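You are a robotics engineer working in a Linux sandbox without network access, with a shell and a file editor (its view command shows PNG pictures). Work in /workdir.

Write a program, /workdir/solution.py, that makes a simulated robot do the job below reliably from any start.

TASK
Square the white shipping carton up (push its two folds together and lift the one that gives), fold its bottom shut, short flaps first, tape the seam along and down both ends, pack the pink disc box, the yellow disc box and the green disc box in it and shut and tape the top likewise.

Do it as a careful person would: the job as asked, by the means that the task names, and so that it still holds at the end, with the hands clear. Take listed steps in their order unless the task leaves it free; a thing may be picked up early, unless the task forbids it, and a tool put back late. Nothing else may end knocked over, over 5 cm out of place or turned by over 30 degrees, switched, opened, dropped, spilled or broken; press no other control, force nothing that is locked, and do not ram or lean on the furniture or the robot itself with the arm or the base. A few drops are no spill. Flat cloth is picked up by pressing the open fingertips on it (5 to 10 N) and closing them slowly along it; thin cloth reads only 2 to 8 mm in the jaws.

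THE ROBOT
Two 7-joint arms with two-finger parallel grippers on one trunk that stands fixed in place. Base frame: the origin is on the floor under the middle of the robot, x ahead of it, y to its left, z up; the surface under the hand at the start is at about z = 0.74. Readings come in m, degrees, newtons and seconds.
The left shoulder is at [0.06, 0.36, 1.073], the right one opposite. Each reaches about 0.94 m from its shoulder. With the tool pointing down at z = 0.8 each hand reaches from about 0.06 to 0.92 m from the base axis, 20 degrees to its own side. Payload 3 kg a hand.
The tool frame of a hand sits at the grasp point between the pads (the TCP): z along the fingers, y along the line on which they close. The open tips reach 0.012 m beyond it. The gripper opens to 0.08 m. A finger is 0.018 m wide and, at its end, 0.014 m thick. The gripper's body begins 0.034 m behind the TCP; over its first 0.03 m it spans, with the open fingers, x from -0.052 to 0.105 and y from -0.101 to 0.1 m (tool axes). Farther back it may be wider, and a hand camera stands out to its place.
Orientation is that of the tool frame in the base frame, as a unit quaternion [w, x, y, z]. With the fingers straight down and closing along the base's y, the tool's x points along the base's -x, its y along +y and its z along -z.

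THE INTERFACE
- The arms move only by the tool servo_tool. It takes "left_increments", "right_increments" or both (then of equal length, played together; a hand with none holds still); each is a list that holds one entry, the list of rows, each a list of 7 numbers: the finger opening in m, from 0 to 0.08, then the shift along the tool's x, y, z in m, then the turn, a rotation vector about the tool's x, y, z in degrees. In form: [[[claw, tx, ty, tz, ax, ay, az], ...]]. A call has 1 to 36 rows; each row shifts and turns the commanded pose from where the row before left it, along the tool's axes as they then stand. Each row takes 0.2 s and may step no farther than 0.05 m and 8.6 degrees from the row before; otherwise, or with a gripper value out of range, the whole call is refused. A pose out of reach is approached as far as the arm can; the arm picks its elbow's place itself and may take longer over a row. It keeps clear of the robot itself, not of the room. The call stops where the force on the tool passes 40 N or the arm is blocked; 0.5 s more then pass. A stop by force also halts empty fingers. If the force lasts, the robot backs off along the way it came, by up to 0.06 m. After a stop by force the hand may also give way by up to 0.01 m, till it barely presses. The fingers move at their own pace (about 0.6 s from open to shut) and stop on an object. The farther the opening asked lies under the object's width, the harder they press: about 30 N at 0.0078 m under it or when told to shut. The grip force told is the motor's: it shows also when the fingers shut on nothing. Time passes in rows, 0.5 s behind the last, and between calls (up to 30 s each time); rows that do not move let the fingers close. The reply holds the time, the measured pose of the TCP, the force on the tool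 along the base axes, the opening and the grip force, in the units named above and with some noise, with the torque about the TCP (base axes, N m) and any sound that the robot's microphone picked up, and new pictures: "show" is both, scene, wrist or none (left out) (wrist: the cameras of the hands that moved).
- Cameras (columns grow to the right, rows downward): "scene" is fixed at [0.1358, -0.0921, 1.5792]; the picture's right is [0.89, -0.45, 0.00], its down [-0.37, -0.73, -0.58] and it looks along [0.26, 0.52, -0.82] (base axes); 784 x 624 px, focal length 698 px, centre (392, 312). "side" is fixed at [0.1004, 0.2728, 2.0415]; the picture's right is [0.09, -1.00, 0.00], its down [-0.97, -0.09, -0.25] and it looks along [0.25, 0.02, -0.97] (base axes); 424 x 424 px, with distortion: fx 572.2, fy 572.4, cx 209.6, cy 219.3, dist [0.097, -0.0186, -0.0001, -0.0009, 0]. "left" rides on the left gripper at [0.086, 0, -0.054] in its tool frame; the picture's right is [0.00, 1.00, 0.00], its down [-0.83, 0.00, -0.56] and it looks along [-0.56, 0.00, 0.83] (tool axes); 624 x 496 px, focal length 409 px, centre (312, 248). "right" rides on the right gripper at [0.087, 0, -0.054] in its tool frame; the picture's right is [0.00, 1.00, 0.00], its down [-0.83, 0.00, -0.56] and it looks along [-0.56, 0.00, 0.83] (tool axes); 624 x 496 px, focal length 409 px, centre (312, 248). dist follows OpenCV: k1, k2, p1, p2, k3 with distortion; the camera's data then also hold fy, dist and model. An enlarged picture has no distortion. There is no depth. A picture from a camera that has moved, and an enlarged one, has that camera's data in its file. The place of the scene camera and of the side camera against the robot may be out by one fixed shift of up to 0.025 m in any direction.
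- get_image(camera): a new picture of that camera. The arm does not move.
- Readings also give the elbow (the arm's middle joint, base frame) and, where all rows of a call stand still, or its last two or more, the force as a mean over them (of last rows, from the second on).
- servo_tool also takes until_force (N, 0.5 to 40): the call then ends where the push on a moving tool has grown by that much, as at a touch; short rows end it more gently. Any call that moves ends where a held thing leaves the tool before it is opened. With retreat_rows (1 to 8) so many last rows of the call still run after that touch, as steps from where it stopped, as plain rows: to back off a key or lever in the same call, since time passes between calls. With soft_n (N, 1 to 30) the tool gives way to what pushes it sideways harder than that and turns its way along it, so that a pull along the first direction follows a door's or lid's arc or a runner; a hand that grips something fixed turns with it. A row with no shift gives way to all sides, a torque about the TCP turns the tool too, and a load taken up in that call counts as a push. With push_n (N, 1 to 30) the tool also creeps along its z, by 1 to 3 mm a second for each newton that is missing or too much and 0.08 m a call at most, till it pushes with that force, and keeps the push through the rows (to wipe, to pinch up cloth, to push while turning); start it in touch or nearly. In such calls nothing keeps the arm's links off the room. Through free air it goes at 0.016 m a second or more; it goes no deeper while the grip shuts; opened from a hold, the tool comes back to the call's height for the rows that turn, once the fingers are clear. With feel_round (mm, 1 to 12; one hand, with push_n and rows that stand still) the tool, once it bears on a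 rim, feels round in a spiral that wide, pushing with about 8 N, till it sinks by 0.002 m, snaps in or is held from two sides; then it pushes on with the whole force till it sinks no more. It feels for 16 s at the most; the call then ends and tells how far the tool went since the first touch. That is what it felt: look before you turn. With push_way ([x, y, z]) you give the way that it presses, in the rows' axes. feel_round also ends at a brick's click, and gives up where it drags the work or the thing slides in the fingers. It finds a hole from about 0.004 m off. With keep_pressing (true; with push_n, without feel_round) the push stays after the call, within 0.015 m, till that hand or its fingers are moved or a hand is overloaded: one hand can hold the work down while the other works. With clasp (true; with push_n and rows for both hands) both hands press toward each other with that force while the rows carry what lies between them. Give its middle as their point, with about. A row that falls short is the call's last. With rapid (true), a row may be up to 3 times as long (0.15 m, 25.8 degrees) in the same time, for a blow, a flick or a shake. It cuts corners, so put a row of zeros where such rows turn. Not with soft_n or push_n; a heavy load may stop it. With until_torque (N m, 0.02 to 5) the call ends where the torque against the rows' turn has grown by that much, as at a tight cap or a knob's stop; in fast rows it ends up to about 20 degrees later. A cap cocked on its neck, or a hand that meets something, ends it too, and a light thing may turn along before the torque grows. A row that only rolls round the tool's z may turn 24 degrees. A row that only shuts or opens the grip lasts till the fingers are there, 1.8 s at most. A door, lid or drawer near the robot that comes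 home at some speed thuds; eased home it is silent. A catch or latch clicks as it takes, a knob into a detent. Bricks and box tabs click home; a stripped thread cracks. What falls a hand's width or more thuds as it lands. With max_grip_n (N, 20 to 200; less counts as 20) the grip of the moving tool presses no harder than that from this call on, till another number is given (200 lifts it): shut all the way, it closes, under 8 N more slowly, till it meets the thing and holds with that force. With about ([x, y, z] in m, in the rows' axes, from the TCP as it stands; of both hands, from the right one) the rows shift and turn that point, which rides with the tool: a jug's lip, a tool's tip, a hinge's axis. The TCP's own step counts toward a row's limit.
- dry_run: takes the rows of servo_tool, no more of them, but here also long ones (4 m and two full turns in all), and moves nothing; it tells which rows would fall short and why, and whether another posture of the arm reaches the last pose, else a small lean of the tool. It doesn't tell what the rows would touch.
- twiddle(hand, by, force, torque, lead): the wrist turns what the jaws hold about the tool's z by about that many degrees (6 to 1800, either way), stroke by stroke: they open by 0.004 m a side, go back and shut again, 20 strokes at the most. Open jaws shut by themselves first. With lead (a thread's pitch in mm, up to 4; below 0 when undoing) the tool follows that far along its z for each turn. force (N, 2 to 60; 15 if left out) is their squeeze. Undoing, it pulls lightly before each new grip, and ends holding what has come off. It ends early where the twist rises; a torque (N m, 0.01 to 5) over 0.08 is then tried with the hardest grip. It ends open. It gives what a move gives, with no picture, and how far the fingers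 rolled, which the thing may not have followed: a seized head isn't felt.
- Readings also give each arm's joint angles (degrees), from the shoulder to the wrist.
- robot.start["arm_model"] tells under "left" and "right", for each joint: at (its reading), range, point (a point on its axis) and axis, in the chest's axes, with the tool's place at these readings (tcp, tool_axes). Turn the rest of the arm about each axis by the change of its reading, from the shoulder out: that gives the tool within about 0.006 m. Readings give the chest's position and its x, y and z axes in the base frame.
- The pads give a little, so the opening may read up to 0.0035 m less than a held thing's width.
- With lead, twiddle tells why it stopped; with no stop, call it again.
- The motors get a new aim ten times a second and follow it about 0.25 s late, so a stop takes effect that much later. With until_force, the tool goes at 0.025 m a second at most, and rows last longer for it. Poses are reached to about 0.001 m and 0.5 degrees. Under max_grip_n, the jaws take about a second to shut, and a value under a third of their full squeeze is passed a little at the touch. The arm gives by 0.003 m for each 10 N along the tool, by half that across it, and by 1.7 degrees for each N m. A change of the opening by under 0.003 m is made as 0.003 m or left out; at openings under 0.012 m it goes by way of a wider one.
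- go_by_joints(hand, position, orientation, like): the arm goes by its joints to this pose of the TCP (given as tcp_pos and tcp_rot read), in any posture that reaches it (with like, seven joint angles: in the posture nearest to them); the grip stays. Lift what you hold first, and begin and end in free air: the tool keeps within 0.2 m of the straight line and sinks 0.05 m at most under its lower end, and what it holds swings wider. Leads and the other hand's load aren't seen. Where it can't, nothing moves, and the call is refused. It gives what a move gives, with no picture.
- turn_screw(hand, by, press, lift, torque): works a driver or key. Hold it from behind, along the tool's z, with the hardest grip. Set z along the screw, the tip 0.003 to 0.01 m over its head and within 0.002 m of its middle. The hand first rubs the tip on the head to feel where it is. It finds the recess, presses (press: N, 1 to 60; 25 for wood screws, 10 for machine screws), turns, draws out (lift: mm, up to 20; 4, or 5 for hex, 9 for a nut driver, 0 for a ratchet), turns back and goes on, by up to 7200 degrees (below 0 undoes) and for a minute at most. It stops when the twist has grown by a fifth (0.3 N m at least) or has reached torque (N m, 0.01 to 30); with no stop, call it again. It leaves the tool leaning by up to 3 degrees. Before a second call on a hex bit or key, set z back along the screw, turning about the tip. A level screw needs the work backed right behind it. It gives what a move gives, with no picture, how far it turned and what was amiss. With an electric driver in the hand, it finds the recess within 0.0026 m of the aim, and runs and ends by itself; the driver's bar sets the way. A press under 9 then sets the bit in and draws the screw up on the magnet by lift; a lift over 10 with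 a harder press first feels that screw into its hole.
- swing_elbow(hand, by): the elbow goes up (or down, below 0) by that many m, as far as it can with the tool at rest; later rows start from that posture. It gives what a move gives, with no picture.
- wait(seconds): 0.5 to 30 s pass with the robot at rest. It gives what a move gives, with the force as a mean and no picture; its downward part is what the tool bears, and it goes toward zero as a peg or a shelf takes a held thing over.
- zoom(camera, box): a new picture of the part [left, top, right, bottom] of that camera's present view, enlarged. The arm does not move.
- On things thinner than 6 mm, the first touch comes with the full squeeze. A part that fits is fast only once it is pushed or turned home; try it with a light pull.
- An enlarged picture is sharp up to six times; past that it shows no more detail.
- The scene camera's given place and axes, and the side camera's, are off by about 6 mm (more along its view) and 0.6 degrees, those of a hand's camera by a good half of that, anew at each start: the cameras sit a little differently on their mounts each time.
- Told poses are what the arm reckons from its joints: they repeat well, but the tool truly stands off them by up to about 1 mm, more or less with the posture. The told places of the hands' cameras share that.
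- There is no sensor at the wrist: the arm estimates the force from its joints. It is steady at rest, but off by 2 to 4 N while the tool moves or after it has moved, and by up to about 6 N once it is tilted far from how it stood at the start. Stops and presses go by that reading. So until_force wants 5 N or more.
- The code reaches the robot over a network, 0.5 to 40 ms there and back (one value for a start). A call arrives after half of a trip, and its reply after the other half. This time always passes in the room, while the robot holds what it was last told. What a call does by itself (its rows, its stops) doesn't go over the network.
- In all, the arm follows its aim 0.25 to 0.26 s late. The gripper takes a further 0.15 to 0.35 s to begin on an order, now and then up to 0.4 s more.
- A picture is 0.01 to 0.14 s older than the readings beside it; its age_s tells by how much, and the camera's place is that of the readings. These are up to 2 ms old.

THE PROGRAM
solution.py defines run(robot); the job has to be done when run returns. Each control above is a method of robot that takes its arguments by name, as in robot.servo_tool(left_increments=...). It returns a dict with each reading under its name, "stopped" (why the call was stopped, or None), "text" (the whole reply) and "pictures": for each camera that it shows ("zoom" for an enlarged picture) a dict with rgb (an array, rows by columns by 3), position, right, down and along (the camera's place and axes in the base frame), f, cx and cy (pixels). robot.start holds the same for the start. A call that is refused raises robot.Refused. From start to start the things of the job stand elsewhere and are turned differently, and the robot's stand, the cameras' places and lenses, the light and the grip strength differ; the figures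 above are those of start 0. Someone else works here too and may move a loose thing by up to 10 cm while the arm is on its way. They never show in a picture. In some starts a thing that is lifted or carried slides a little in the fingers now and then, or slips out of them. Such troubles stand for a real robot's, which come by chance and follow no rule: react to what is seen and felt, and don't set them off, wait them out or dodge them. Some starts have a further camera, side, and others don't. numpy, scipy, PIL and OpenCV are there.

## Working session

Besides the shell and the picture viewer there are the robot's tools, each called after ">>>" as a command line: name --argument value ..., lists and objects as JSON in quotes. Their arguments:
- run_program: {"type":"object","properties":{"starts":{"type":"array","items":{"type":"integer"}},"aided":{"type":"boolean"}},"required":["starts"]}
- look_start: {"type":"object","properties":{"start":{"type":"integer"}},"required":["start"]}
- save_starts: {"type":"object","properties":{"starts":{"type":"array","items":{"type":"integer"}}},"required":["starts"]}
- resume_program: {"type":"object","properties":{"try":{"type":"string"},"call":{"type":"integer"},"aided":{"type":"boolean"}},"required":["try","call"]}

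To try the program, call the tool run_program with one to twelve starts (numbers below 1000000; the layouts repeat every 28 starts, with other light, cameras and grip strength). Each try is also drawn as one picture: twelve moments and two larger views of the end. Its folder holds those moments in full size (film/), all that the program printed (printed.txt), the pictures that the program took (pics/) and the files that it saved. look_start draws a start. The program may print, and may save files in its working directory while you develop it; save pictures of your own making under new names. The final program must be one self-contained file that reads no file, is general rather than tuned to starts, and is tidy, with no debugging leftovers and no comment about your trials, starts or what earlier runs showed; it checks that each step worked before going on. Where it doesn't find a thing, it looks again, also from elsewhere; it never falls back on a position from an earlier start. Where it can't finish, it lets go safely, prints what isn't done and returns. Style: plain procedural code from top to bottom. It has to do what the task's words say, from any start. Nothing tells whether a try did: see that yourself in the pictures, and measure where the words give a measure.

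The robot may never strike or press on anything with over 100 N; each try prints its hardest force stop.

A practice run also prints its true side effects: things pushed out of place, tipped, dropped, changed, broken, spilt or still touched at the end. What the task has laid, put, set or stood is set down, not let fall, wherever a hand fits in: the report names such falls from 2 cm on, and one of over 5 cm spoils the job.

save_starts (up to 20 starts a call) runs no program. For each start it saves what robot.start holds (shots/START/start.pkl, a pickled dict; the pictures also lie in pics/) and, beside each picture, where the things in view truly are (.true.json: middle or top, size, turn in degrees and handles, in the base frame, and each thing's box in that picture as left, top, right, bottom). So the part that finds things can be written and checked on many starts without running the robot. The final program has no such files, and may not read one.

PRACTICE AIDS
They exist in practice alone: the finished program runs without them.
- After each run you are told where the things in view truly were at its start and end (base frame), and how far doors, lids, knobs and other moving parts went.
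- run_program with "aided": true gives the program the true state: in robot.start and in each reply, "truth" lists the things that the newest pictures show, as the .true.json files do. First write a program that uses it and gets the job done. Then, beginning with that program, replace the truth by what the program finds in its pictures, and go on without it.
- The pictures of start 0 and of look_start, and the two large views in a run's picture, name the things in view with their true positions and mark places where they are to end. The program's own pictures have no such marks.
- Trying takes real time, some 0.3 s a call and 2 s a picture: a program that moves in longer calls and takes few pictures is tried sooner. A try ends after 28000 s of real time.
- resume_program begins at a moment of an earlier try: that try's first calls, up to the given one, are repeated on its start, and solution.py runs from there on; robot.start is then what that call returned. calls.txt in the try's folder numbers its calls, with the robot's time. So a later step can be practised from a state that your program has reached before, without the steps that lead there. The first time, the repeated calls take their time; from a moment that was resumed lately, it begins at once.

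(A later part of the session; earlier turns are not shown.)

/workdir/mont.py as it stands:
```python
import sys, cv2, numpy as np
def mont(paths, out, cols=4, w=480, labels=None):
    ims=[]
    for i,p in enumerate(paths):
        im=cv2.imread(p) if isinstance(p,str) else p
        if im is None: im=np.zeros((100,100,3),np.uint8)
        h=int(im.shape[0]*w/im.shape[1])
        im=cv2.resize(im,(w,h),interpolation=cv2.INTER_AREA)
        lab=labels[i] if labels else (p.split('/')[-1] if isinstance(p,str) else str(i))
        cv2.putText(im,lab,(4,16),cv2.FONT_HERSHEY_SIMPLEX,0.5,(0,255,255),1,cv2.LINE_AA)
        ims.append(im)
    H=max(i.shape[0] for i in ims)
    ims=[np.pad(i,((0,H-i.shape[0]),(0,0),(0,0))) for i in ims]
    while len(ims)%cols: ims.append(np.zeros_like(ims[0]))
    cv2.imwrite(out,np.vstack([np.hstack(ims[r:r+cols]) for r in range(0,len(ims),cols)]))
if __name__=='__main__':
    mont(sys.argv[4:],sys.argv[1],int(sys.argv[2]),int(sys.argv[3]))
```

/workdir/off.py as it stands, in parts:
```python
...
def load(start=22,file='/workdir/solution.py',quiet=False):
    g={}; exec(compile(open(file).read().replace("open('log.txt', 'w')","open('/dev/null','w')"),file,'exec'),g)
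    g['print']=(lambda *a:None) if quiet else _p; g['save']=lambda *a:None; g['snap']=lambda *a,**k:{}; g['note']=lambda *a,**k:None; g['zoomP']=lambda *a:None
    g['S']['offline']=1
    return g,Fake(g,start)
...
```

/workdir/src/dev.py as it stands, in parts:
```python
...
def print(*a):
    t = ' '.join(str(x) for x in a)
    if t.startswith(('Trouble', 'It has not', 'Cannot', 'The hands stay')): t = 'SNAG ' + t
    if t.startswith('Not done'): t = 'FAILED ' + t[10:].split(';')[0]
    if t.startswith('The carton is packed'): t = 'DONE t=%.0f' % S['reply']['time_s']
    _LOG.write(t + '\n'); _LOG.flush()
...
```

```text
truly, parts that move: white shipping carton left bottom flap turns from 90 (shut) to 0 (open) degrees: 0 at the start, 0 to 108.5 on the way, 89.7 at the end; white shipping carton left top flap turns from 90 (shut) to 0 (open) degrees: 0 at the start, 0 to 101.8 on the way, 90 at the end; white shipping carton front bottom flap turns from 90 (shut) to 0 (open) degrees: 0 at the start, -1.5 to 90.3 on the way, 90 at the end; white shipping carton front top flap turns from 90 (shut) to 0 (open) degrees: 0 at the start, -106.2 to 90.3 on the way, 90.3 at the end; white shipping carton left wall turns from 90 (shut) to 0 (open) degrees: 2 at the start, 2 to 131.5 on the way, 89.8 at the end; white shipping carton back bottom flap turns from 90 (shut) to 0 (open) degrees: 0 at the start, -1.6 to 90.3 on the way, 90 at the end; white shipping carton right bottom flap turns from 90 (shut) to 0 (open) degrees: -0 at the start, -0 to 107 on the way, 89.7 at the end; white shipping carton back wall turns from 90 (shut) to 0 (open) degrees: 178 at the start, 48.5 to 178 on the way, 90.2 at the end
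The carton is packed and taped.

start 203: the program ran to its end; ended at 1313 s after 561 calls; force stops 0; side effects: none; picture: runs/141_start203/film.png
truly, at the start (base frame, m): white shipping carton middle [0.516, 0.202, 0.741], turned -111.0 degrees; disc box middle [0.455, 0.417, 0.778], turned -142.0 degrees; white shipping carton inside top [0.475, 0.218, 0.813], turned -111.0 degrees; disc box middle [0.604, 0.479, 0.778], turned 47.0 degrees; disc box middle [0.446, 0.505, 0.778], turned 14.0 degrees; white shipping carton back top flap middle [0.546, 0.041, 0.75], turned to 0.0 degrees (shut 90.0, open 0.0); white shipping carton back wall middle [0.466, 0.072, 0.75], turned to 178.0 degrees (shut 90.0, open 0.0); white shipping carton right top flap middle [0.532, 0.014, 0.744], turned to -0.0 degrees (shut 90.0, open 0.0); white shipping carton front top flap middle [0.596, 0.172, 0.741], turned to 0.0 degrees (shut 90.0, open 0.0); white shipping carton left top flap middle [0.604, 0.201, 0.747], turned to 0.0 degrees (shut 90.0, open 0.0); white shipping carton right wall middle [0.455, 0.044, 0.744], turned to 2.0 degrees (shut 90.0, open 0.0); white shipping carton left wall middle [0.527, 0.23, 0.747], turned to 2.0 degrees (shut 90.0, open 0.0); white shipping carton back bottom flap middle [0.386, 0.103, 0.75], turned to 0.0 degrees (shut 90.0, open 0.0); leaflet middle [0.778, 0.261, 0.873], turned -84.0 degrees; white shipping carton right bottom flap middle [0.379, 0.073, 0.744], turned to -0.0 degrees (shut 90.0, open 0.0); white shipping carton front bottom flap middle [0.437, 0.233, 0.741], turned to 0.0 degrees (shut 90.0, open 0.0)
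truly, at the end (base frame, m): white shipping carton middle [0.509, 0.14, 0.791], turned -1.0 degrees; disc box middle [0.555, 0.094, 0.784], turned -1.0 degrees; white shipping carton inside top [0.508, 0.069, 0.747], turned -1.0 degrees; disc box middle [0.556, 0.04, 0.784], turned -1.0 degrees; disc box middle [0.462, 0.094, 0.784], turned 0.0 degrees; white shipping carton back top flap middle [0.508, 0.033, 0.841], turned to 90.1 degrees (shut 90.0, open 0.0); white shipping carton left top flap middle [0.442, 0.07, 0.838], turned to 90.0 degrees (shut 90.0, open 0.0); white shipping carton front top flap middle [0.509, 0.105, 0.841], turned to 90.3 degrees (shut 90.0, open 0.0); white shipping carton back wall middle [0.507, -0.003, 0.791], turned to 90.2 degrees (shut 90.0, open 0.0); white shipping carton right top flap middle [0.574, 0.068, 0.838], turned to 90.0 degrees (shut 90.0, open 0.0); white shipping carton left wall middle [0.407, 0.07, 0.791], turned to 89.8 degrees (shut 90.0, open 0.0)
truly, parts that move: white shipping carton back top flap turns from 90 (shut) to 0 (open) degrees: 0 at the start, -107.2 to 90.4 on the way, 90.1 at the end; white shipping carton back wall turns from 90 (shut) to 0 (open) degrees: 178 at the start, 48.4 to 178 on the way, 90.2 at the end; white shipping carton right top flap turns from 90 (shut) to 0 (open) degrees: -0 at the start, -0 to 101.8 on the way, 90 at the end; white shipping carton front top flap turns from 90 (shut) to 0 (open) degrees: 0 at the start, -107.7 to 90.3 on the way, 90.3 at the end; white shipping carton left top flap turns from 90 (shut) to 0 (open) degrees: 0 at the start, 0 to 101.6 on the way, 90 at the end; white shipping carton right wall turns from 90 (shut) to 0 (open) degrees: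 2 at the start, 2 to 131.6 on the way, 89.8 at the end; white shipping carton left wall turns from 90 (shut) to 0 (open) degrees: 2 at the start, 2 to 131.6 on the way, 89.8 at the end; white shipping carton back bottom flap turns from 90 (shut) to 0 (open) degrees: 0 at the start, -1.7 to 90.3 on the way, 90 at the end
Trouble while trying to pack the pink box: a move was stopped: stopped in row 8 (left hand): the held thing left the tool; the commanded pose is now the measured one.
It has not worked to pack the pink box.
It has not worked to tape the top.
The carton is packed and taped.

start 204: the program ran to its end; ended at 1179 s after 484 calls; force stops 0; side effects: none; picture: runs/141_start204/film.png
truly, at the start (base frame, m): white shipping carton middle [0.673, -0.295, 0.741], turned -132.0 degrees; disc box middle [0.757, -0.081, 0.778], turned 158.0 degrees; white shipping carton inside top [0.64, -0.265, 0.813], turned -132.0 degrees; disc box middle [0.874, -0.2, 0.778], turned 93.0 degrees; disc box middle [0.912, -0.094, 0.778], turned -53.0 degrees; white shipping carton right bottom flap middle [0.499, -0.366, 0.744], turned to -0.0 degrees (shut 90.0, open 0.0); white shipping carton back bottom flap middle [0.516, -0.342, 0.75], turned to 0.0 degrees (shut 90.0, open 0.0); white shipping carton right wall middle [0.559, -0.421, 0.744], turned to 2.0 degrees (shut 90.0, open 0.0); white shipping carton back wall middle [0.58, -0.399, 0.75], turned to 178.0 degrees (shut 90.0, open 0.0); white shipping carton front bottom flap middle [0.61, -0.238, 0.741], turned to 0.0 degrees (shut 90.0, open 0.0); white shipping carton back top flap middle [0.643, -0.456, 0.75], turned to 0.0 degrees (shut 90.0, open 0.0); white shipping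 carton left bottom flap middle [0.633, -0.218, 0.747], turned to 0.0 degrees (shut 90.0, open 0.0); red tape gun middle [0.492, -0.641, 0.769], turned -49.0 degrees; white shipping carton left wall middle [0.694, -0.273, 0.747], turned to 2.0 degrees (shut 90.0, open 0.0); white shipping carton front top flap middle [0.737, -0.353, 0.741], turned to 0.0 degrees (shut 90.0, open 0.0)
truly, at the end (base frame, m): white shipping carton middle [0.698, -0.213, 0.791], turned -12.0 degrees; disc box middle [0.739, -0.264, 0.784], turned -12.0 degrees; disc box middle [0.728, -0.318, 0.784], turned 168.0 degrees; disc box middle [0.646, -0.246, 0.784], turned -12.0 degrees; white shipping carton front top flap middle [0.705, -0.184, 0.86], turned to -58.5 degrees (shut 90.0, open 0.0); white shipping carton back top flap middle [0.669, -0.385, 0.859], turned to -60.0 degrees (shut 90.0, open 0.0); white shipping carton left top flap middle [0.618, -0.268, 0.855], turned to 60.3 degrees (shut 90.0, open 0.0)
truly, parts that move: white shipping carton right bottom flap turns from 90 (shut) to 0 (open) degrees: -0 at the start, -0 to 106.9 on the way, 89.7 at the end; white shipping carton back bottom flap turns from 90 (shut) to 0 (open) degrees: 0 at the start, -1.7 to 90.3 on the way, 90 at the end; white shipping carton right wall turns from 90 (shut) to 0 (open) degrees: 2 at the start, 2 to 131.2 on the way, 87.3 at the end; white shipping carton back wall turns from 90 (shut) to 0 (open) degrees: 178 at the start, 48.8 to 178 on the way, 92.7 at the end; white shipping carton front bottom flap turns from 90 (shut) to 0 (open) degrees: 0 at the start, -1.5 to 90.3 on the way, 90 at the end; white shipping carton back top flap turns from 90 (shut) to 0 (open) degrees: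 0 at the start, -110.3 to 2.7 on the way, -60 at the end; white shipping carton left bottom flap turns from 90 (shut) to 0 (open) degrees: 0 at the start, 0 to 108.4 on the way, 89.7 at the end; white shipping carton left wall turns from 90 (shut) to 0 (open) degrees: 2 at the start, 2 to 131.2 on the way, 87.3 at the end
Trouble while trying to fold the long top flaps: the arms have no postures for the next move.
It has not worked to fold the long top flaps.
Trouble while trying to fold the long top flaps: the arms have no postures for the next move.
It has not worked to fold the long top flaps.
Trouble while trying to fold the long top flaps: the arms have no postures for the next move.
It has not worked to fold the long top flaps.
Trouble while trying to fold the long top flaps: the arms have no postures for the next move.
It has not worked to fold the long top flaps.
Trouble while trying to fold the long top flaps: the arms have no postures for the next move.
It has not worked to fold the long top flaps.
Trouble while trying to fold the long top flaps: the arms have no postures for the next move.
It has not worked to fold the long top flaps.
Not done: fold the long top flaps; tape the top; put the tape gun back.

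start 205: the program ran to its end; ended at 1175 s after 501 calls; force stops 0; side effects: none; picture: runs/141_start205/film.png
truly, at the start (base frame, m): disc box middle [0.487, 0.357, 0.778], turned 166.0 degrees; white shipping carton inside top [0.646, 0.227, 0.813], turned -149.0 degrees; disc box middle [0.608, 0.516, 0.778], turned -154.0 degrees; disc box middle [0.692, 0.418, 0.778], turned 119.0 degrees; white shipping carton right wall middle [0.524, 0.101, 0.744], turned to 2.0 degrees (shut 90.0, open 0.0); white shipping carton back wall middle [0.549, 0.117, 0.75], turned to 178.0 degrees (shut 90.0, open 0.0); white shipping carton right bottom flap middle [0.481, 0.171, 0.744], turned to -0.0 degrees (shut 90.0, open 0.0); white shipping carton right top flap middle [0.566, 0.031, 0.744], turned to -0.0 degrees (shut 90.0, open 0.0); white shipping carton back bottom flap middle [0.505, 0.189, 0.75], turned to 0.0 degrees (shut 90.0, open 0.0); white shipping carton back top flap middle [0.594, 0.044, 0.75], turned to 0.0 degrees (shut 90.0, open 0.0); red tape gun middle [0.611, -0.092, 0.769], turned 2.0 degrees
truly, at the end (base frame, m): white shipping carton middle [0.506, 0.191, 0.791], turned 3.0 degrees; white shipping carton inside top [0.51, 0.119, 0.747], turned 3.0 degrees; disc box middle [0.563, 0.096, 0.784], turned -177.0 degrees; disc box middle [0.464, 0.142, 0.784], turned 4.0 degrees; white shipping carton back top flap middle [0.519, 0.084, 0.841], turned to 90.1 degrees (shut 90.0, open 0.0); white shipping carton left top flap middle [0.447, 0.118, 0.838], turned to 90.0 degrees (shut 90.0, open 0.0); white shipping carton front top flap middle [0.508, 0.155, 0.841], turned to 90.3 degrees (shut 90.0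, open 0.0); white shipping carton right top flap middle [0.579, 0.122, 0.838], turned to 90.0 degrees (shut 90.0, open 0.0); white shipping carton back wall middle [0.521, 0.048, 0.791], turned to 92.7 degrees (shut 90.0, open 0.0); white shipping carton left wall middle [0.412, 0.114, 0.791], turned to 87.3 degrees (shut 90.0, open 0.0)
truly, parts that move: white shipping carton right wall turns from 90 (shut) to 0 (open) degrees: 2 at the start, 2 to 119.4 on the way, 87.3 at the end; white shipping carton back wall turns from 90 (shut) to 0 (open) degrees: 178 at the start, 60.6 to 178 on the way, 92.7 at the end; white shipping carton right bottom flap turns from 90 (shut) to 0 (open) degrees: -0 at the start, -0 to 114.1 on the way, 89.7 at the end; white shipping carton right top flap turns from 90 (shut) to 0 (open) degrees: -0 at the start, -0 to 101.8 on the way, 90 at the end; white shipping carton back bottom flap turns from 90 (shut) to 0 (open) degrees: 0 at the start, -1.7 to 90.3 on the way, 90 at the end; white shipping carton back top flap turns from 90 (shut) to 0 (open) degrees: 0 at the start, -107.6 to 90.3 on the way, 90.1 at the end; white shipping carton front bottom flap turns from 90 (shut) to 0 (open) degrees: 0 at the start, -0.7 to 90.3 on the way, 90 at the end; white shipping carton left bottom flap turns from 90 (shut) to 0 (open) degrees: 0 at the start, 0 to 104 on the way, 89.7 at the end
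Trouble while trying to pack the yellow box: a move was stopped: stopped in row 6 (left hand): the held thing left the tool; the commanded pose is now the measured one.
It has not worked to pack the yellow box.
The carton is packed and taped.

start 206: the program ran to its end; ended at 1106 s after 452 calls; force stops 0; side effects: none; picture: runs/141_start206/film.png
truly, at the start (base frame, m): disc box middle [0.528, 0.449, 0.778], turned -24.0 degrees; white shipping carton inside top [0.686, 0.176, 0.813], turned -108.0 degrees; disc box middle [0.52, 0.247, 0.778], turned -56.0 degrees; disc box middle [0.635, 0.448, 0.778], turned -62.0 degrees; white shipping carton back bottom flap middle [0.605, 0.055, 0.75], turned to 0.0 degrees (shut 90.0, open 0.0); white shipping carton right bottom flap middle [0.599, 0.026, 0.744], turned to -0.0 degrees (shut 90.0, open 0.0); white shipping carton back wall middle [0.686, 0.03, 0.75], turned to 178.0 degrees (shut 90.0, open 0.0); red tape gun middle [0.616, -0.162, 0.769], turned 17.0 degrees; white shipping carton back top flap middle [0.768, 0.004, 0.75], turned to 0.0 degrees (shut 90.0, open 0.0); white shipping carton front bottom flap middle [0.647, 0.189, 0.741], turned to 0.0 degrees (shut 90.0, open 0.0); white shipping carton left bottom flap middle [0.659, 0.216, 0.747], turned to 0.0 degrees (shut 90.0, open 0.0); white shipping carton left wall middle [0.738, 0.192, 0.747], turned to 2.0 degrees (shut 90.0, open 0.0); white shipping carton front top flap middle [0.81, 0.137, 0.741], turned to 0.0 degrees (shut 90.0, open 0.0)
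truly, at the end (base frame, m): white shipping carton middle [0.596, 0.168, 0.791], turned -2.0 degrees; disc box middle [0.641, 0.121, 0.784], turned -2.0 degrees; white shipping carton inside top [0.594, 0.097, 0.747], turned -2.0 degrees; disc box middle [0.638, 0.067, 0.784], turned -1.0 degrees; disc box middle [0.551, 0.124, 0.784], turned -1.0 degrees; white shipping carton back top flap middle [0.594, 0.06, 0.841], turned to 90.1 degrees (shut 90.0, open 0.0); white shipping carton left top flap middle [0.528, 0.098, 0.838], turned to 90.0 degrees (shut 90.0, open 0.0); white shipping carton front top flap middle [0.595, 0.133, 0.841], turned to 90.3 degrees (shut 90.0, open 0.0); white shipping carton back wall middle [0.593, 0.025, 0.791], turned to 90.2 degrees (shut 90.0, open 0.0); white shipping carton right top flap middle [0.66, 0.095, 0.838], turned to 90.0 degrees (shut 90.0, open 0.0)
truly, parts that move: white shipping carton back bottom flap turns from 90 (shut) to 0 (open) degrees: 0 at the start, -1.5 to 90.3 on the way, 90 at the end; white shipping carton right bottom flap turns from 90 (shut) to 0 (open) degrees: -0 at the start, -0 to 107.8 on the way, 89.7 at the end; white shipping carton back wall turns from 90 (shut) to 0 (open) degrees: 178 at the start, 49 to 178 on the way, 90.2 at the end; white shipping carton back top flap turns from 90 (shut) to 0 (open) degrees: 0 at the start, -106 to 90.3 on the way, 90.1 at the end; white shipping carton front bottom flap turns from 90 (shut) to 0 (open) degrees: 0 at the start, -1.5 to 90.3 on the way, 90 at the end; white shipping carton left bottom flap turns from 90 (shut) to 0 (open) degrees: 0 at the start, 0 to 108.4 on the way, 89.7 at the end; white shipping carton left wall turns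 from 90 (shut) to 0 (open) degrees: 2 at the start, 2 to 131 on the way, 89.8 at the end; white shipping carton front top flap turns from 90 (shut) to 0 (open) degrees: 0 at the start, -108.3 to 90.3 on the way, 90.3 at the end
The carton is packed and taped.

start 207: the program ran to its end; ended at 1093 s after 454 calls; force stops 0; side effects: none; picture: runs/141_start207/film.png
truly, at the start (base frame, m): disc box middle [0.403, 0.439, 0.778], turned 133.0 degrees; white shipping carton inside top [0.592, 0.224, 0.813], turned -129.0 degrees; disc box middle [0.47, 0.312, 0.778], turned 47.0 degrees; disc box middle [0.679, 0.365, 0.778], turned 43.0 degrees; white shipping carton right wall middle [0.521, 0.063, 0.744], turned to 2.0 degrees (shut 90.0, open 0.0); white shipping carton back wall middle [0.54, 0.087, 0.75], turned to 178.0 degrees (shut 90.0, open 0.0); white shipping carton right bottom flap middle [0.457, 0.114, 0.744], turned to -0.0 degrees (shut 90.0, open 0.0); white shipping carton back bottom flap middle [0.473, 0.14, 0.75], turned to 0.0 degrees (shut 90.0, open 0.0); white shipping carton right top flap middle [0.586, 0.012, 0.744], turned to -0.0 degrees (shut 90.0, open 0.0); white shipping carton back top flap middle [0.607, 0.034, 0.75], turned to 0.0 degrees (shut 90.0, open 0.0); red tape gun middle [0.523, -0.144, 0.769], turned 17.0 degrees; white shipping carton front bottom flap middle [0.56, 0.249, 0.741], turned to 0.0 degrees (shut 90.0, open 0.0); white shipping carton front top flap middle [0.694, 0.143, 0.741], turned to 0.0 degrees (shut 90.0, open 0.0); white shipping carton left wall middle [0.646, 0.22, 0.747], turned to 2.0 degrees (shut 90.0, open 0.0); white shipping carton left bottom flap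 middle [0.582, 0.271, 0.747], turned to 0.0 degrees (shut 90.0, open 0.0); white shipping carton left top flap middle [0.71, 0.169, 0.747], turned to 0.0 degrees (shut 90.0, open 0.0)
truly, at the end (base frame, m): white shipping carton middle [0.549, 0.181, 0.791], turned 1.0 degrees; disc box middle [0.601, 0.139, 0.784], turned 0.0 degrees; white shipping carton inside top [0.55, 0.109, 0.747], turned 1.0 degrees; disc box middle [0.604, 0.084, 0.784], turned -179.0 degrees; disc box middle [0.499, 0.135, 0.784], turned -179.0 degrees; white shipping carton back top flap middle [0.55, 0.073, 0.841], turned to 90.1 degrees (shut 90.0, open 0.0); white shipping carton left top flap middle [0.484, 0.109, 0.838], turned to 90.0 degrees (shut 90.0, open 0.0); white shipping carton front top flap middle [0.55, 0.145, 0.841], turned to 90.3 degrees (shut 90.0, open 0.0); white shipping carton back wall middle [0.551, 0.038, 0.791], turned to 90.2 degrees (shut 90.0, open 0.0); white shipping carton right top flap middle [0.616, 0.11, 0.838], turned to 90.0 degrees (shut 90.0, open 0.0); white shipping carton left wall middle [0.448, 0.108, 0.791], turned to 89.8 degrees (shut 90.0, open 0.0)
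truly, parts that move: white shipping carton right wall turns from 90 (shut) to 0 (open) degrees: 2 at the start, 2 to 130.4 on the way, 89.8 at the end; white shipping carton back wall turns from 90 (shut) to 0 (open) degrees: 178 at the start, 49.6 to 178 on the way, 90.2 at the end; white shipping carton right bottom flap turns from 90 (shut) to 0 (open) degrees: -0 at the start, -0 to 109.4 on the way, 89.7 at the end; white shipping carton back bottom flap turns from 90 (shut) to 0 (open) degrees: 0 at the start, -1.8 to 90.3 on the way, 90 at the end; white shipping carton right top flap turns from 90 (shut) to 0 (open) degrees: -0 at the start, -0 to 100.2 on the way, 90 at the end; white shipping carton back top flap turns from 90 (shut) to 0 (open) degrees: 0 at the start, -108.3 to 90.3 on the way, 90.1 at the end; white shipping carton front bottom flap turns from 90 (shut) to 0 (open) degrees: 0 at the start, -1.5 to 90.3 on the way, 90 at the end; white shipping carton front top flap turns from 90 (shut) to 0 (open) degrees: 0 at the start, -107.4 to 90.3 on the way, 90.3 at the end
The carton is packed and taped.

start 208: the program ran to its end; ended at 1206 s after 497 calls; force stops 1, the hardest at 40 N; side effects: none; picture: runs/141_start208/film.png
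truly, at the start (base frame, m): white shipping carton middle [0.705, 0.19, 0.741], turned -87.0 degrees; disc box middle [0.534, 0.45, 0.778], turned 178.0 degrees; white shipping carton inside top [0.66, 0.188, 0.813], turned -87.0 degrees; disc box middle [0.732, 0.378, 0.778], turned -105.0 degrees; disc box middle [0.643, 0.363, 0.778], turned -45.0 degrees; white shipping carton left bottom flap middle [0.621, 0.216, 0.747], turned to 0.0 degrees (shut 90.0, open 0.0); white shipping carton back bottom flap middle [0.628, 0.046, 0.75], turned to 0.0 degrees (shut 90.0, open 0.0); white shipping carton right bottom flap middle [0.633, 0.016, 0.744], turned to -0.0 degrees (shut 90.0, open 0.0); red tape gun middle [0.63, -0.136, 0.769], turned 5.0 degrees; white shipping carton front bottom flap middle [0.62, 0.185, 0.741], turned to 0.0 degrees (shut 90.0, open 0.0); white shipping carton back wall middle [0.713, 0.051, 0.75], turned to 178.0 degrees (shut 90.0, open 0.0); white shipping carton right wall middle [0.715, 0.02, 0.744], turned to 2.0 degrees (shut 90.0, open 0.0); white shipping carton left wall middle [0.703, 0.22, 0.747], turned to 2.0 degrees (shut 90.0, open 0.0)
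truly, at the end (base frame, m): white shipping carton middle [0.548, 0.159, 0.791], turned 0.0 degrees; white shipping carton inside top [0.548, 0.087, 0.747], turned 0.0 degrees; disc box middle [0.596, 0.061, 0.784], turned 1.0 degrees; white shipping carton back top flap middle [0.548, 0.051, 0.841], turned to 90.1 degrees (shut 90.0, open 0.0); white shipping carton left top flap middle [0.482, 0.088, 0.838], turned to 90.0 degrees (shut 90.0, open 0.0); white shipping carton front top flap middle [0.548, 0.123, 0.841], turned to 90.3 degrees (shut 90.0, open 0.0); white shipping carton right top flap middle [0.614, 0.087, 0.838], turned to 90.0 degrees (shut 90.0, open 0.0); white shipping carton back wall middle [0.547, 0.016, 0.791], turned to 90.1 degrees (shut 90.0, open 0.0); white shipping carton left wall middle [0.446, 0.088, 0.791], turned to 89.9 degrees (shut 90.0, open 0.0)
truly, parts that move: white shipping carton left bottom flap turns from 90 (shut) to 0 (open) degrees: 0 at the start, 0 to 109.2 on the way, 89.7 at the end; white shipping carton back bottom flap turns from 90 (shut) to 0 (open) degrees: 0 at the start, -1.6 to 90.3 on the way, 90 at the end; white shipping carton right bottom flap turns from 90 (shut) to 0 (open) degrees: -0 at the start, -0 to 106.7 on the way, 89.7 at the end; white shipping carton front bottom flap turns from 90 (shut) to 0 (open) degrees: 0 at the start, -1.5 to 90.3 on the way, 90 at the end; white shipping carton back wall turns from 90 (shut) to 0 (open) degrees: 178 at the start, 48.2 to 178 on the way, 90.1 at the end; white shipping carton right wall turns from 90 (shut) to 0 (open) degrees: 2 at the start, 2 to 131.8 on the way, 89.9 at the end; white shipping carton left wall turns from 90 (shut) to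 0 (open) degrees: 2 at the start, 2 to 131.8 on the way, 89.9 at the end; white shipping carton back top flap turns from 90 (shut) to 0 (open) degrees: 0 at the start, -106.2 to 90.3 on the way, 90.1 at the end
Trouble while trying to square the carton up: a move was stopped: stopped in row 21 (right hand): the force on the tool passed its limit at 40 N (the readings are from after the stop); the commanded pose is now the measured one.
It has not worked to square the carton up.
Trouble while trying to tape the bottom: a move was stopped: stopped in row 20 (right hand): the held thing left the tool; the commanded pose is now the measured one.
The carton is packed and taped.

start 209: the program ran to its end; ended at 1063 s after 435 calls; force stops 0; side effects: none; picture: runs/141_start209/film.png
truly, at the start (base frame, m): white shipping carton middle [0.517, 0.187, 0.741], turned -95.0 degrees; disc box middle [0.562, 0.36, 0.778], turned 152.0 degrees; white shipping carton inside top [0.472, 0.19, 0.813], turned -95.0 degrees; disc box middle [0.51, 0.474, 0.778], turned 35.0 degrees; disc box middle [0.72, 0.268, 0.778], turned -90.0 degrees; white shipping carton back top flap middle [0.59, 0.04, 0.75], turned to 0.0 degrees (shut 90.0, open 0.0); white shipping carton right top flap middle [0.584, 0.01, 0.744], turned to -0.0 degrees (shut 90.0, open 0.0); white shipping carton back wall middle [0.505, 0.047, 0.75], turned to 178.0 degrees (shut 90.0, open 0.0); white shipping carton right wall middle [0.502, 0.017, 0.744], turned to 2.0 degrees (shut 90.0, open 0.0); white shipping carton front top flap middle [0.602, 0.179, 0.741], turned to 0.0 degrees (shut 90.0, open 0.0); white shipping carton left bottom flap middle [0.438, 0.224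, 0.747], turned to 0.0 degrees (shut 90.0, open 0.0); white shipping carton left top flap middle [0.601, 0.21, 0.747], turned to 0.0 degrees (shut 90.0, open 0.0); white shipping carton back bottom flap middle [0.42, 0.054, 0.75], turned to 0.0 degrees (shut 90.0, open 0.0); white shipping carton right bottom flap middle [0.421, 0.024, 0.744], turned to -0.0 degrees (shut 90.0, open 0.0); white shipping carton front bottom flap middle [0.432, 0.194, 0.741], turned to 0.0 degrees (shut 90.0, open 0.0); white shipping carton left wall middle [0.519, 0.217, 0.747], turned to 2.0 degrees (shut 90.0, open 0.0)
truly, at the end (base frame, m): white shipping carton middle [0.53, 0.139, 0.791], turned 1.0 degrees; disc box middle [0.577, 0.094, 0.784], turned 180.0 degrees; white shipping carton inside top [0.531, 0.067, 0.747], turned 1.0 degrees; disc box middle [0.581, 0.039, 0.784], turned 1.0 degrees; disc box middle [0.487, 0.094, 0.784], turned -178.0 degrees; white shipping carton left top flap middle [0.465, 0.066, 0.838], turned to 90.0 degrees (shut 90.0, open 0.0); white shipping carton back top flap middle [0.532, 0.031, 0.841], turned to 90.1 degrees (shut 90.0, open 0.0); white shipping carton front top flap middle [0.531, 0.103, 0.841], turned to 90.3 degrees (shut 90.0, open 0.0); white shipping carton back wall middle [0.533, -0.004, 0.791], turned to 90.3 degrees (shut 90.0, open 0.0); white shipping carton right top flap middle [0.597, 0.068, 0.838], turned to 90.0 degrees (shut 90.0, open 0.0); white shipping carton left wall middle [0.43, 0.066, 0.791], turned to 89.7 degrees (shut 90.0, open 0.0)
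truly, parts that move: white shipping carton back top flap turns from 90 (shut) to 0 (open) degrees: 0 at the start, -108.4 to 90.4 on the way, 90.1 at the end; white shipping carton right top flap turns from 90 (shut) to 0 (open) degrees: -0 at the start, -0 to 100.7 on the way, 90 at the end; white shipping carton back wall turns from 90 (shut) to 0 (open) degrees: 178 at the start, 48.5 to 178 on the way, 90.3 at the end; white shipping carton right wall turns from 90 (shut) to 0 (open) degrees: 2 at the start, 2 to 131.5 on the way, 89.7 at the end; white shipping carton front top flap turns from 90 (shut) to 0 (open) degrees: 0 at the start, -108.1 to 90.3 on the way, 90.3 at the end; white shipping carton left bottom flap turns from 90 (shut) to 0 (open) degrees: 0 at the start, 0 to 122.8 on the way, 89.7 at the end; white shipping carton left top flap turns from 90 (shut) to 0 (open) degrees: 0 at the start, 0 to 101.7 on the way, 90 at the end; white shipping carton back bottom flap turns from 90 (shut) to 0 (open) degrees: 0 at the start, -1.7 to 90.3 on the way, 90 at the end
The carton is packed and taped.

start 210: the program ran to its end; ended at 1056 s after 429 calls; force stops 0; side effects: none; picture: runs/141_start210/film.png
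truly, at the start (base frame, m): white shipping carton middle [0.554, 0.197, 0.741], turned -64.0 degrees; disc box middle [0.476, 0.436, 0.778], turned -168.0 degrees; white shipping carton inside top [0.514, 0.178, 0.813], turned -64.0 degrees; disc box middle [0.596, 0.514, 0.778], turned -165.0 degrees; disc box middle [0.699, 0.489, 0.778], turned 118.0 degrees; white shipping carton back bottom flap middle [0.539, 0.034, 0.75], turned to 0.0 degrees (shut 90.0, open 0.0); white shipping carton front bottom flap middle [0.477, 0.16, 0.741], turned to 0.0 degrees (shut 90.0, open 0.0); white shipping carton left bottom flap middle [0.467, 0.188, 0.747], turned to 0.0 degrees (shut 90.0, open 0.0); white shipping carton right bottom flap middle [0.555, 0.009, 0.744], turned to -0.0 degrees (shut 90.0, open 0.0); white shipping carton back wall middle [0.615, 0.072, 0.75], turned to 178.0 degrees (shut 90.0, open 0.0); white shipping carton left wall middle [0.54, 0.224, 0.747], turned to 2.0 degrees (shut 90.0, open 0.0); white shipping carton right wall middle [0.629, 0.045, 0.744], turned to 2.0 degrees (shut 90.0, open 0.0); red tape gun middle [0.615, -0.101, 0.769], turned -2.0 degrees; white shipping carton back top flap middle [0.692, 0.109, 0.75], turned to 0.0 degrees (shut 90.0, open 0.0)
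truly, at the end (base frame, m): white shipping carton middle [0.583, 0.186, 0.791], turned 2.0 degrees; disc box middle [0.631, 0.145, 0.784], turned 2.0 degrees; white shipping carton inside top [0.586, 0.114, 0.747], turned 2.0 degrees; disc box middle [0.636, 0.091, 0.784], turned -177.0 degrees; disc box middle [0.535, 0.14, 0.784], turned -179.0 degrees; white shipping carton left top flap middle [0.52, 0.111, 0.838], turned to 90.0 degrees (shut 90.0, open 0.0); white shipping carton back top flap middle [0.588, 0.078, 0.841], turned to 90.1 degrees (shut 90.0, open 0.0); white shipping carton front top flap middle [0.584, 0.15, 0.841], turned to 90.3 degrees (shut 90.0, open 0.0)
truly, parts that move: white shipping carton back bottom flap turns from 90 (shut) to 0 (open) degrees: 0 at the start, -1.8 to 90.3 on the way, 90 at the end; white shipping carton front bottom flap turns from 90 (shut) to 0 (open) degrees: 0 at the start, -1.5 to 90.3 on the way, 90 at the end; white shipping carton left bottom flap turns from 90 (shut) to 0 (open) degrees: 0 at the start, 0 to 105.3 on the way, 89.7 at the end; white shipping carton right bottom flap turns from 90 (shut) to 0 (open) degrees: -0 at the start, -0 to 107.6 on the way, 89.7 at the end; white shipping carton back wall turns from 90 (shut) to 0 (open) degrees: 178 at the start, 48.9 to 178 on the way, 90.2 at the end; white shipping carton left wall turns from 90 (shut) to 0 (open) degrees: 2 at the start, 2 to 131.1 on the way, 89.8 at the end; white shipping carton right wall turns from 90 (shut) to 0 (open) degrees: 2 at the start, 2 to 131.1 on the way, 89.8 at the end; white shipping carton back top flap turns from 90 (shut) to 0 (open) degrees: 0 at the start, -108 to 90.3 on the way, 90.1 at the end
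The carton is packed and taped.

start 211: the program ran to its end; ended at 1228 s after 522 calls; force stops 0; side effects: none; picture: runs/141_start211/film.png
truly, at the start (base frame, m): white shipping carton middle [0.616, 0.177, 0.741], turned -89.0 degrees; disc box middle [0.368, 0.404, 0.778], turned -144.0 degrees; white shipping carton inside top [0.571, 0.176, 0.813], turned -89.0 degrees; disc box middle [0.529, 0.37, 0.778], turned -178.0 degrees; disc box middle [0.673, 0.362, 0.778], turned 105.0 degrees; white shipping carton back bottom flap middle [0.533, 0.035, 0.75], turned to 0.0 degrees (shut 90.0, open 0.0); white shipping carton right bottom flap middle [0.537, 0.005, 0.744], turned to -0.0 degrees (shut 90.0, open 0.0); white shipping carton back wall middle [0.618, 0.037, 0.75], turned to 178.0 degrees (shut 90.0, open 0.0); white shipping carton right wall middle [0.619, 0.007, 0.744], turned to 2.0 degrees (shut 90.0, open 0.0); red tape gun middle [0.561, -0.201, 0.769], turned 11.0 degrees; white shipping carton right top flap middle [0.701, 0.009, 0.744], turned to -0.0 degrees (shut 90.0, open 0.0); white shipping carton back top flap middle [0.704, 0.039, 0.75], turned to 0.0 degrees (shut 90.0, open 0.0); white shipping carton front bottom flap middle [0.53, 0.175, 0.741], turned to 0.0 degrees (shut 90.0, open 0.0); white shipping carton left bottom flap middle [0.533, 0.205, 0.747], turned to 0.0 degrees (shut 90.0, open 0.0); white shipping carton left wall middle [0.615, 0.207, 0.747], turned to 2.0 degrees (shut 90.0, open 0.0); white shipping carton front top flap middle [0.701, 0.179, 0.741], turned to 0.0 degrees (shut 90.0, open 0.0)
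truly, at the end (base frame, m): white shipping carton middle [0.548, 0.152, 0.791], turned 1.0 degrees; disc box middle [0.599, 0.108, 0.784], turned 1.0 degrees; white shipping carton inside top [0.55, 0.08, 0.747], turned 1.0 degrees; disc box middle [0.599, 0.052, 0.784], turned -178.0 degrees; disc box middle [0.504, 0.106, 0.784], turned 1.0 degrees; white shipping carton front top flap middle [0.549, 0.116, 0.841], turned to 90.3 degrees (shut 90.0, open 0.0); white shipping carton back top flap middle [0.551, 0.044, 0.841], turned to 90.1 degrees (shut 90.0, open 0.0); white shipping carton left top flap middle [0.484, 0.079, 0.838], turned to 90.0 degrees (shut 90.0, open 0.0); white shipping carton back wall middle [0.552, 0.008, 0.791], turned to 90.4 degrees (shut 90.0, open 0.0)
truly, parts that move: white shipping carton back bottom flap turns from 90 (shut) to 0 (open) degrees: 0 at the start, -1.5 to 90.3 on the way, 90 at the end; white shipping carton right bottom flap turns from 90 (shut) to 0 (open) degrees: -0 at the start, -0 to 108 on the way, 89.7 at the end; white shipping carton back wall turns from 90 (shut) to 0 (open) degrees: 178 at the start, 48.1 to 178 on the way, 90.4 at the end; white shipping carton right wall turns from 90 (shut) to 0 (open) degrees: 2 at the start, 2 to 131.9 on the way, 89.6 at the end; white shipping carton right top flap turns from 90 (shut) to 0 (open) degrees: -0 at the start, -0 to 100.5 on the way, 90 at the end; white shipping carton back top flap turns from 90 (shut) to 0 (open) degrees: 0 at the start, -107.2 to 90.4 on the way, 90.1 at the end; white shipping carton front bottom flap turns from 90 (shut) to 0 (open) degrees: 0 at the start, -1.5 to 90.3 on the way, 90 at the end; white shipping carton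 left bottom flap turns from 90 (shut) to 0 (open) degrees: 0 at the start, 0 to 108.9 on the way, 89.7 at the end
Trouble while trying to pack the green box: a move was stopped: stopped in row 12 (left hand): the held thing left the tool; the commanded pose is now the measured one.
It has not worked to pack the green box.
Trouble while trying to tape the top: the roller does not meet the carton.
It has not worked to tape the top.
The carton is packed and taped.
```

```bash
cd /workdir; ls runs/141_start200 runs/141_start200/film; ls runs/141_start200/pics | wc -l; ls runs/141_start200/pics | grep png | tr '\n' ' '; sed -n 150,260p runs/141_start200/calls.txt | cut -c1-170
```

```text
runs/141_start200:
calls.txt
film
film.png
pics
printed.txt
solution.py

runs/141_start200/film:
00_0s.png
01_43s.png
02_74s.png
03_123s.png
04_166s.png
05_226s.png
06_310s.png
07_386s.png
08_505s.png
09_590s.png
10_739s.png
11_875s.png
148
000_left.png 000_right.png 000_scene.png 000_side.png 001_left.png 002_right.png 003_scene.png 009_left.png 010_right.png 014_left.png 015_right.png 028_left.png 029_right.png 035_left.png 036_right.png 055_left.png 056_right.png 060_left.png 061_right.png 076_left.png 077_right.png 083_left.png 084_right.png 094_left.png 095_right.png 100_left.png 101_right.png 119_left.png 120_right.png 121_left.png 122_right.png 129_left.png 133_right.png 142_right.png 158_left.png 159_right.png 163_right.png 166_right.png 168_left.png 169_right.png 173_left.png 176_left.png 180_right.png 202_left.png 208_right.png 228_left.png 231_right.png 235_left.png 236_right.png 249_right.png 251_right.png 253_right.png 278_left.png 279_right.png 282_right.png 285_right.png 288_right.png 312_left.png 313_right.png 316_right.png 320_right.png 323_right.png 347_left.png 348_right.png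 352_right.png 355_right.png 357_right.png 382_left.png 383_right.png 386_right.png 388_right.png 390_right.png 415_left.png 416_right.png 150 398.9 s get_image
151 402.2 s go_by_joints
152 402.9 s servo_tool
153 405.1 s servo_tool
154 405.1 s get_image
155 413.9 s servo_tool
156 416.8 s servo_tool
157 419.9 s servo_tool
158 421.3 s servo_tool
159 422.6 s servo_tool
160 430.4 s servo_tool
161 438.1 s servo_tool
162 445.8 s servo_tool
163 453.6 s servo_tool
164 461.3 s servo_tool
165 469.0 s servo_tool
166 474.4 s servo_tool
167 475.5 s servo_tool
168 477.2 s servo_tool
169 480.2 s servo_tool
170 481.2 s servo_tool
171 484.6 s servo_tool
172 485.5 s servo_tool
173 485.6 s get_image
174 504.6 s servo_tool
175 505.5 s servo_tool
176 522.2 s go_by_joints
177 523.5 s servo_tool
178 523.5 s get_image
179 527.6 s servo_tool
180 528.3 s servo_tool
181 529.0 s servo_tool
182 532.2 s servo_tool
183 533.5 s servo_tool
184 534.9 s servo_tool
185 536.2 s servo_tool
186 537.5 s servo_tool
187 545.3 s servo_tool
188 553.0 s servo_tool
189 560.8 s servo_tool
190 562.9 s servo_tool
191 564.0 s servo_tool
192 566.0 s servo_tool
193 569.7 s servo_tool
194 570.6 s servo_tool
195 573.6 s servo_tool
196 573.6 s get_image
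197 584.0 s go_by_joints
198 585.3 s servo_tool
199 585.4 s get_image
200 587.7 s servo_tool
201 590.5 s servo_tool
202 590.5 s get_image
203 590.6 s get_image
204 599.9 s go_by_joints
205 601.3 s servo_tool
206 606.3 s servo_tool
207 609.4 s servo_tool
208 617.1 s servo_tool
209 624.9 s servo_tool
210 627.4 s servo_tool
211 628.6 s servo_tool
212 632.3 s servo_tool
213 634.4 s servo_tool
214 637.1 s servo_tool
215 637.2 s get_image
216 644.6 s servo_tool
217 644.7 s get_image
218 647.3 s servo_tool
219 647.3 s get_image
220 650.5 s servo_tool
221 651.5 s servo_tool
222 652.2 s servo_tool
223 653.0 s servo_tool
224 653.9 s servo_tool
225 654.6 s servo_tool
226 655.4 s servo_tool
227 656.5 s servo_tool
228 657.2 s servo_tool
229 658.0 s servo_tool
230 659.0 s servo_tool
231 659.8 s servo_tool
232 660.5 s servo_tool
233 661.6 s servo_tool
234 662.3 s servo_tool
235 663.9 s wait
236 666.4 s servo_tool
237 668.1 s servo_tool
238 668.8 s servo_tool
239 672.8 s servo_tool
240 675.4 s servo_tool
241 676.3 s servo_tool
242 677.9 s servo_tool
243 677.9 s get_image
244 678.0 s get_image
245 681.1 s servo_tool
246 683.4 s servo_tool
247 683.5 s get_image
248 691.6 s servo_tool
249 692.5 s servo_tool
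250 692.6 s get_image
251 695.2 s servo_tool
252 695.2 s get_image
253 698.4 s servo_tool
254 699.4 s servo_tool
255 700.1 s servo_tool
256 700.9 s servo_tool
257 701.8 s servo_tool
258 702.5 s servo_tool
259 703.3 s servo_tool
260 704.4 s servo_tool
```

View /workdir/runs/141_start200/film.png

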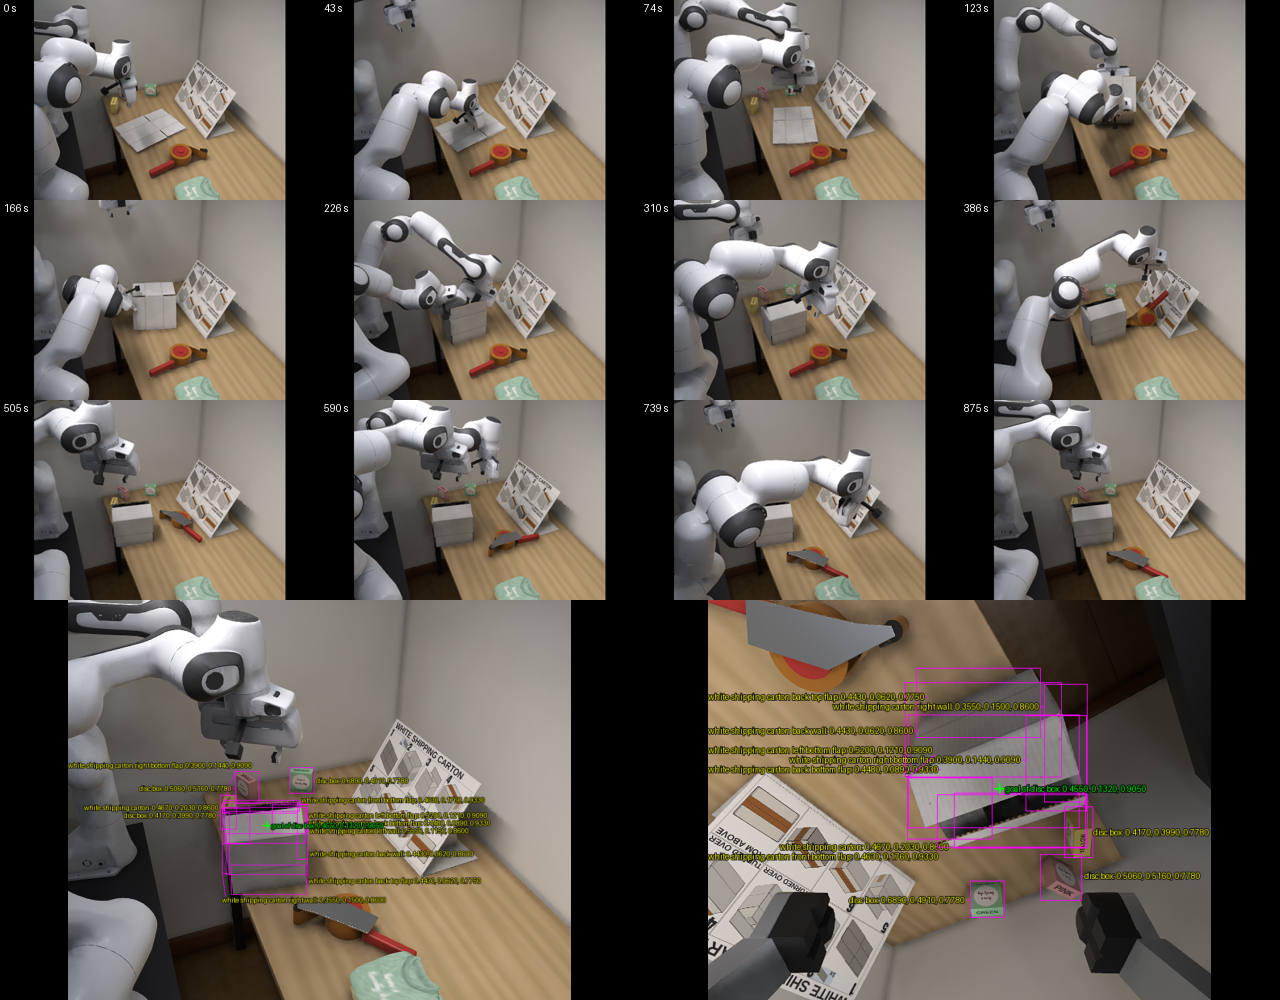

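```bash
cd /workdir; cd runs/141_start200; python3 ../../mont.py /workdir/v/a.png 2 620 pics/251_right.png pics/253_right.png film/11_875s.png film/10_739s.png; cat pics/253_right.json | head -c 600; cd /workdir; python3 - <<'EOF'
import json,glob
for s in list(range(1000,1028)):
    out=[]
    seen={}
    for f in glob.glob('shots/%d/pics/*.true.json'%s)+glob.glob('shots/%d/*.true.json'%s):
        d=json.load(open(f)); d=d if isinstance(d,list) else d.get('things',d)
        for t in d:
            if 'carton' not in t['name'] and 'disc' not in t['name'] and 'leaflet' not in t['name']: seen[t['name']]=(t.get('centre',t.get('top')),t.get('size'),t.get('yaw'))
    print(s%28,{k:v for k,v in seen.items()})
EOF
```

```text
{"position": [0.6257, -0.2312, 0.9721], "right": [-0.7957, -0.6058, -0.0], "down": [-0.4991, 0.6556, 0.5666], "along": [-0.3432, 0.4509, -0.824], "f": 408.6, "cx": 312.0, "cy": 248.0, "age_s": 0.04}20 {'red tape gun': ([0.565, -0.099, 0.769], [0.307, 0.125, 0.058], 9.0)}
21 {'red tape gun': ([0.56, -0.163, 0.769], [0.307, 0.125, 0.058], 9.0)}
22 {}
23 {}
24 {'red tape gun': ([0.674, -0.158, 0.769], [0.307, 0.125, 0.058], 16.0)}
25 {'red tape gun': ([0.435, -0.573, 0.769], [0.307, 0.125, 0.058], -38.0)}
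26 {'red tape gun': ([0.572, -0.144, 0.769], [0.307, 0.125, 0.058], -10.0)}
27 {'red tape gun': ([0.557, -0.179, 0.769], [0.307, 0.125, 0.058], 3.0)}
0 {'red tape gun': ([0.47, -0.082, 0.769], [0.307, 0.125, 0.058], -4.0)}
1 {'red tape gun': ([0.688, -0.159, 0.769], [0.307, 0.125, 0.058], -5.0)}
2 {'red tape gun': ([0.66, -0.159, 0.769], [0.307, 0.125, 0.058], 31.0)}
3 {}
4 {'red tape gun': ([0.589, -0.136, 0.769], [0.307, 0.125, 0.058], 10.0)}
5 {'red tape gun': ([0.615, -0.109, 0.769], [0.307, 0.125, 0.058], 6.0)}
6 {'red tape gun': ([0.626, -0.116, 0.769], [0.307, 0.125, 0.058], 23.0)}
7 {'red tape gun': ([0.605, -0.166, 0.769], [0.307, 0.125, 0.058], -4.0)}
8 {'red tape gun': ([0.492, -0.641, 0.769], [0.307, 0.125, 0.058], -49.0)}
9 {'red tape gun': ([0.611, -0.092, 0.769], [0.307, 0.125, 0.058], 2.0)}
10 {'red tape gun': ([0.616, -0.161, 0.769], [0.307, 0.125, 0.058], 17.0)}
11 {'red tape gun': ([0.523, -0.144, 0.769], [0.307, 0.125, 0.058], 17.0)}
12 {'red tape gun': ([0.63, -0.136, 0.769], [0.307, 0.125, 0.058], 5.0)}
13 {}
14 {'red tape gun': ([0.615, -0.101, 0.769], [0.307, 0.125, 0.058], -2.0)}
15 {'red tape gun': ([0.561, -0.201, 0.769], [0.307, 0.125, 0.058], 11.0)}
16 {}
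17 {'red tape gun': ([0.572, -0.142, 0.769], [0.307, 0.125, 0.058], -6.0)}
18 {}
19 {'red tape gun': ([0.611, -0.105, 0.769], [0.307, 0.125, 0.058], 31.0)}
```

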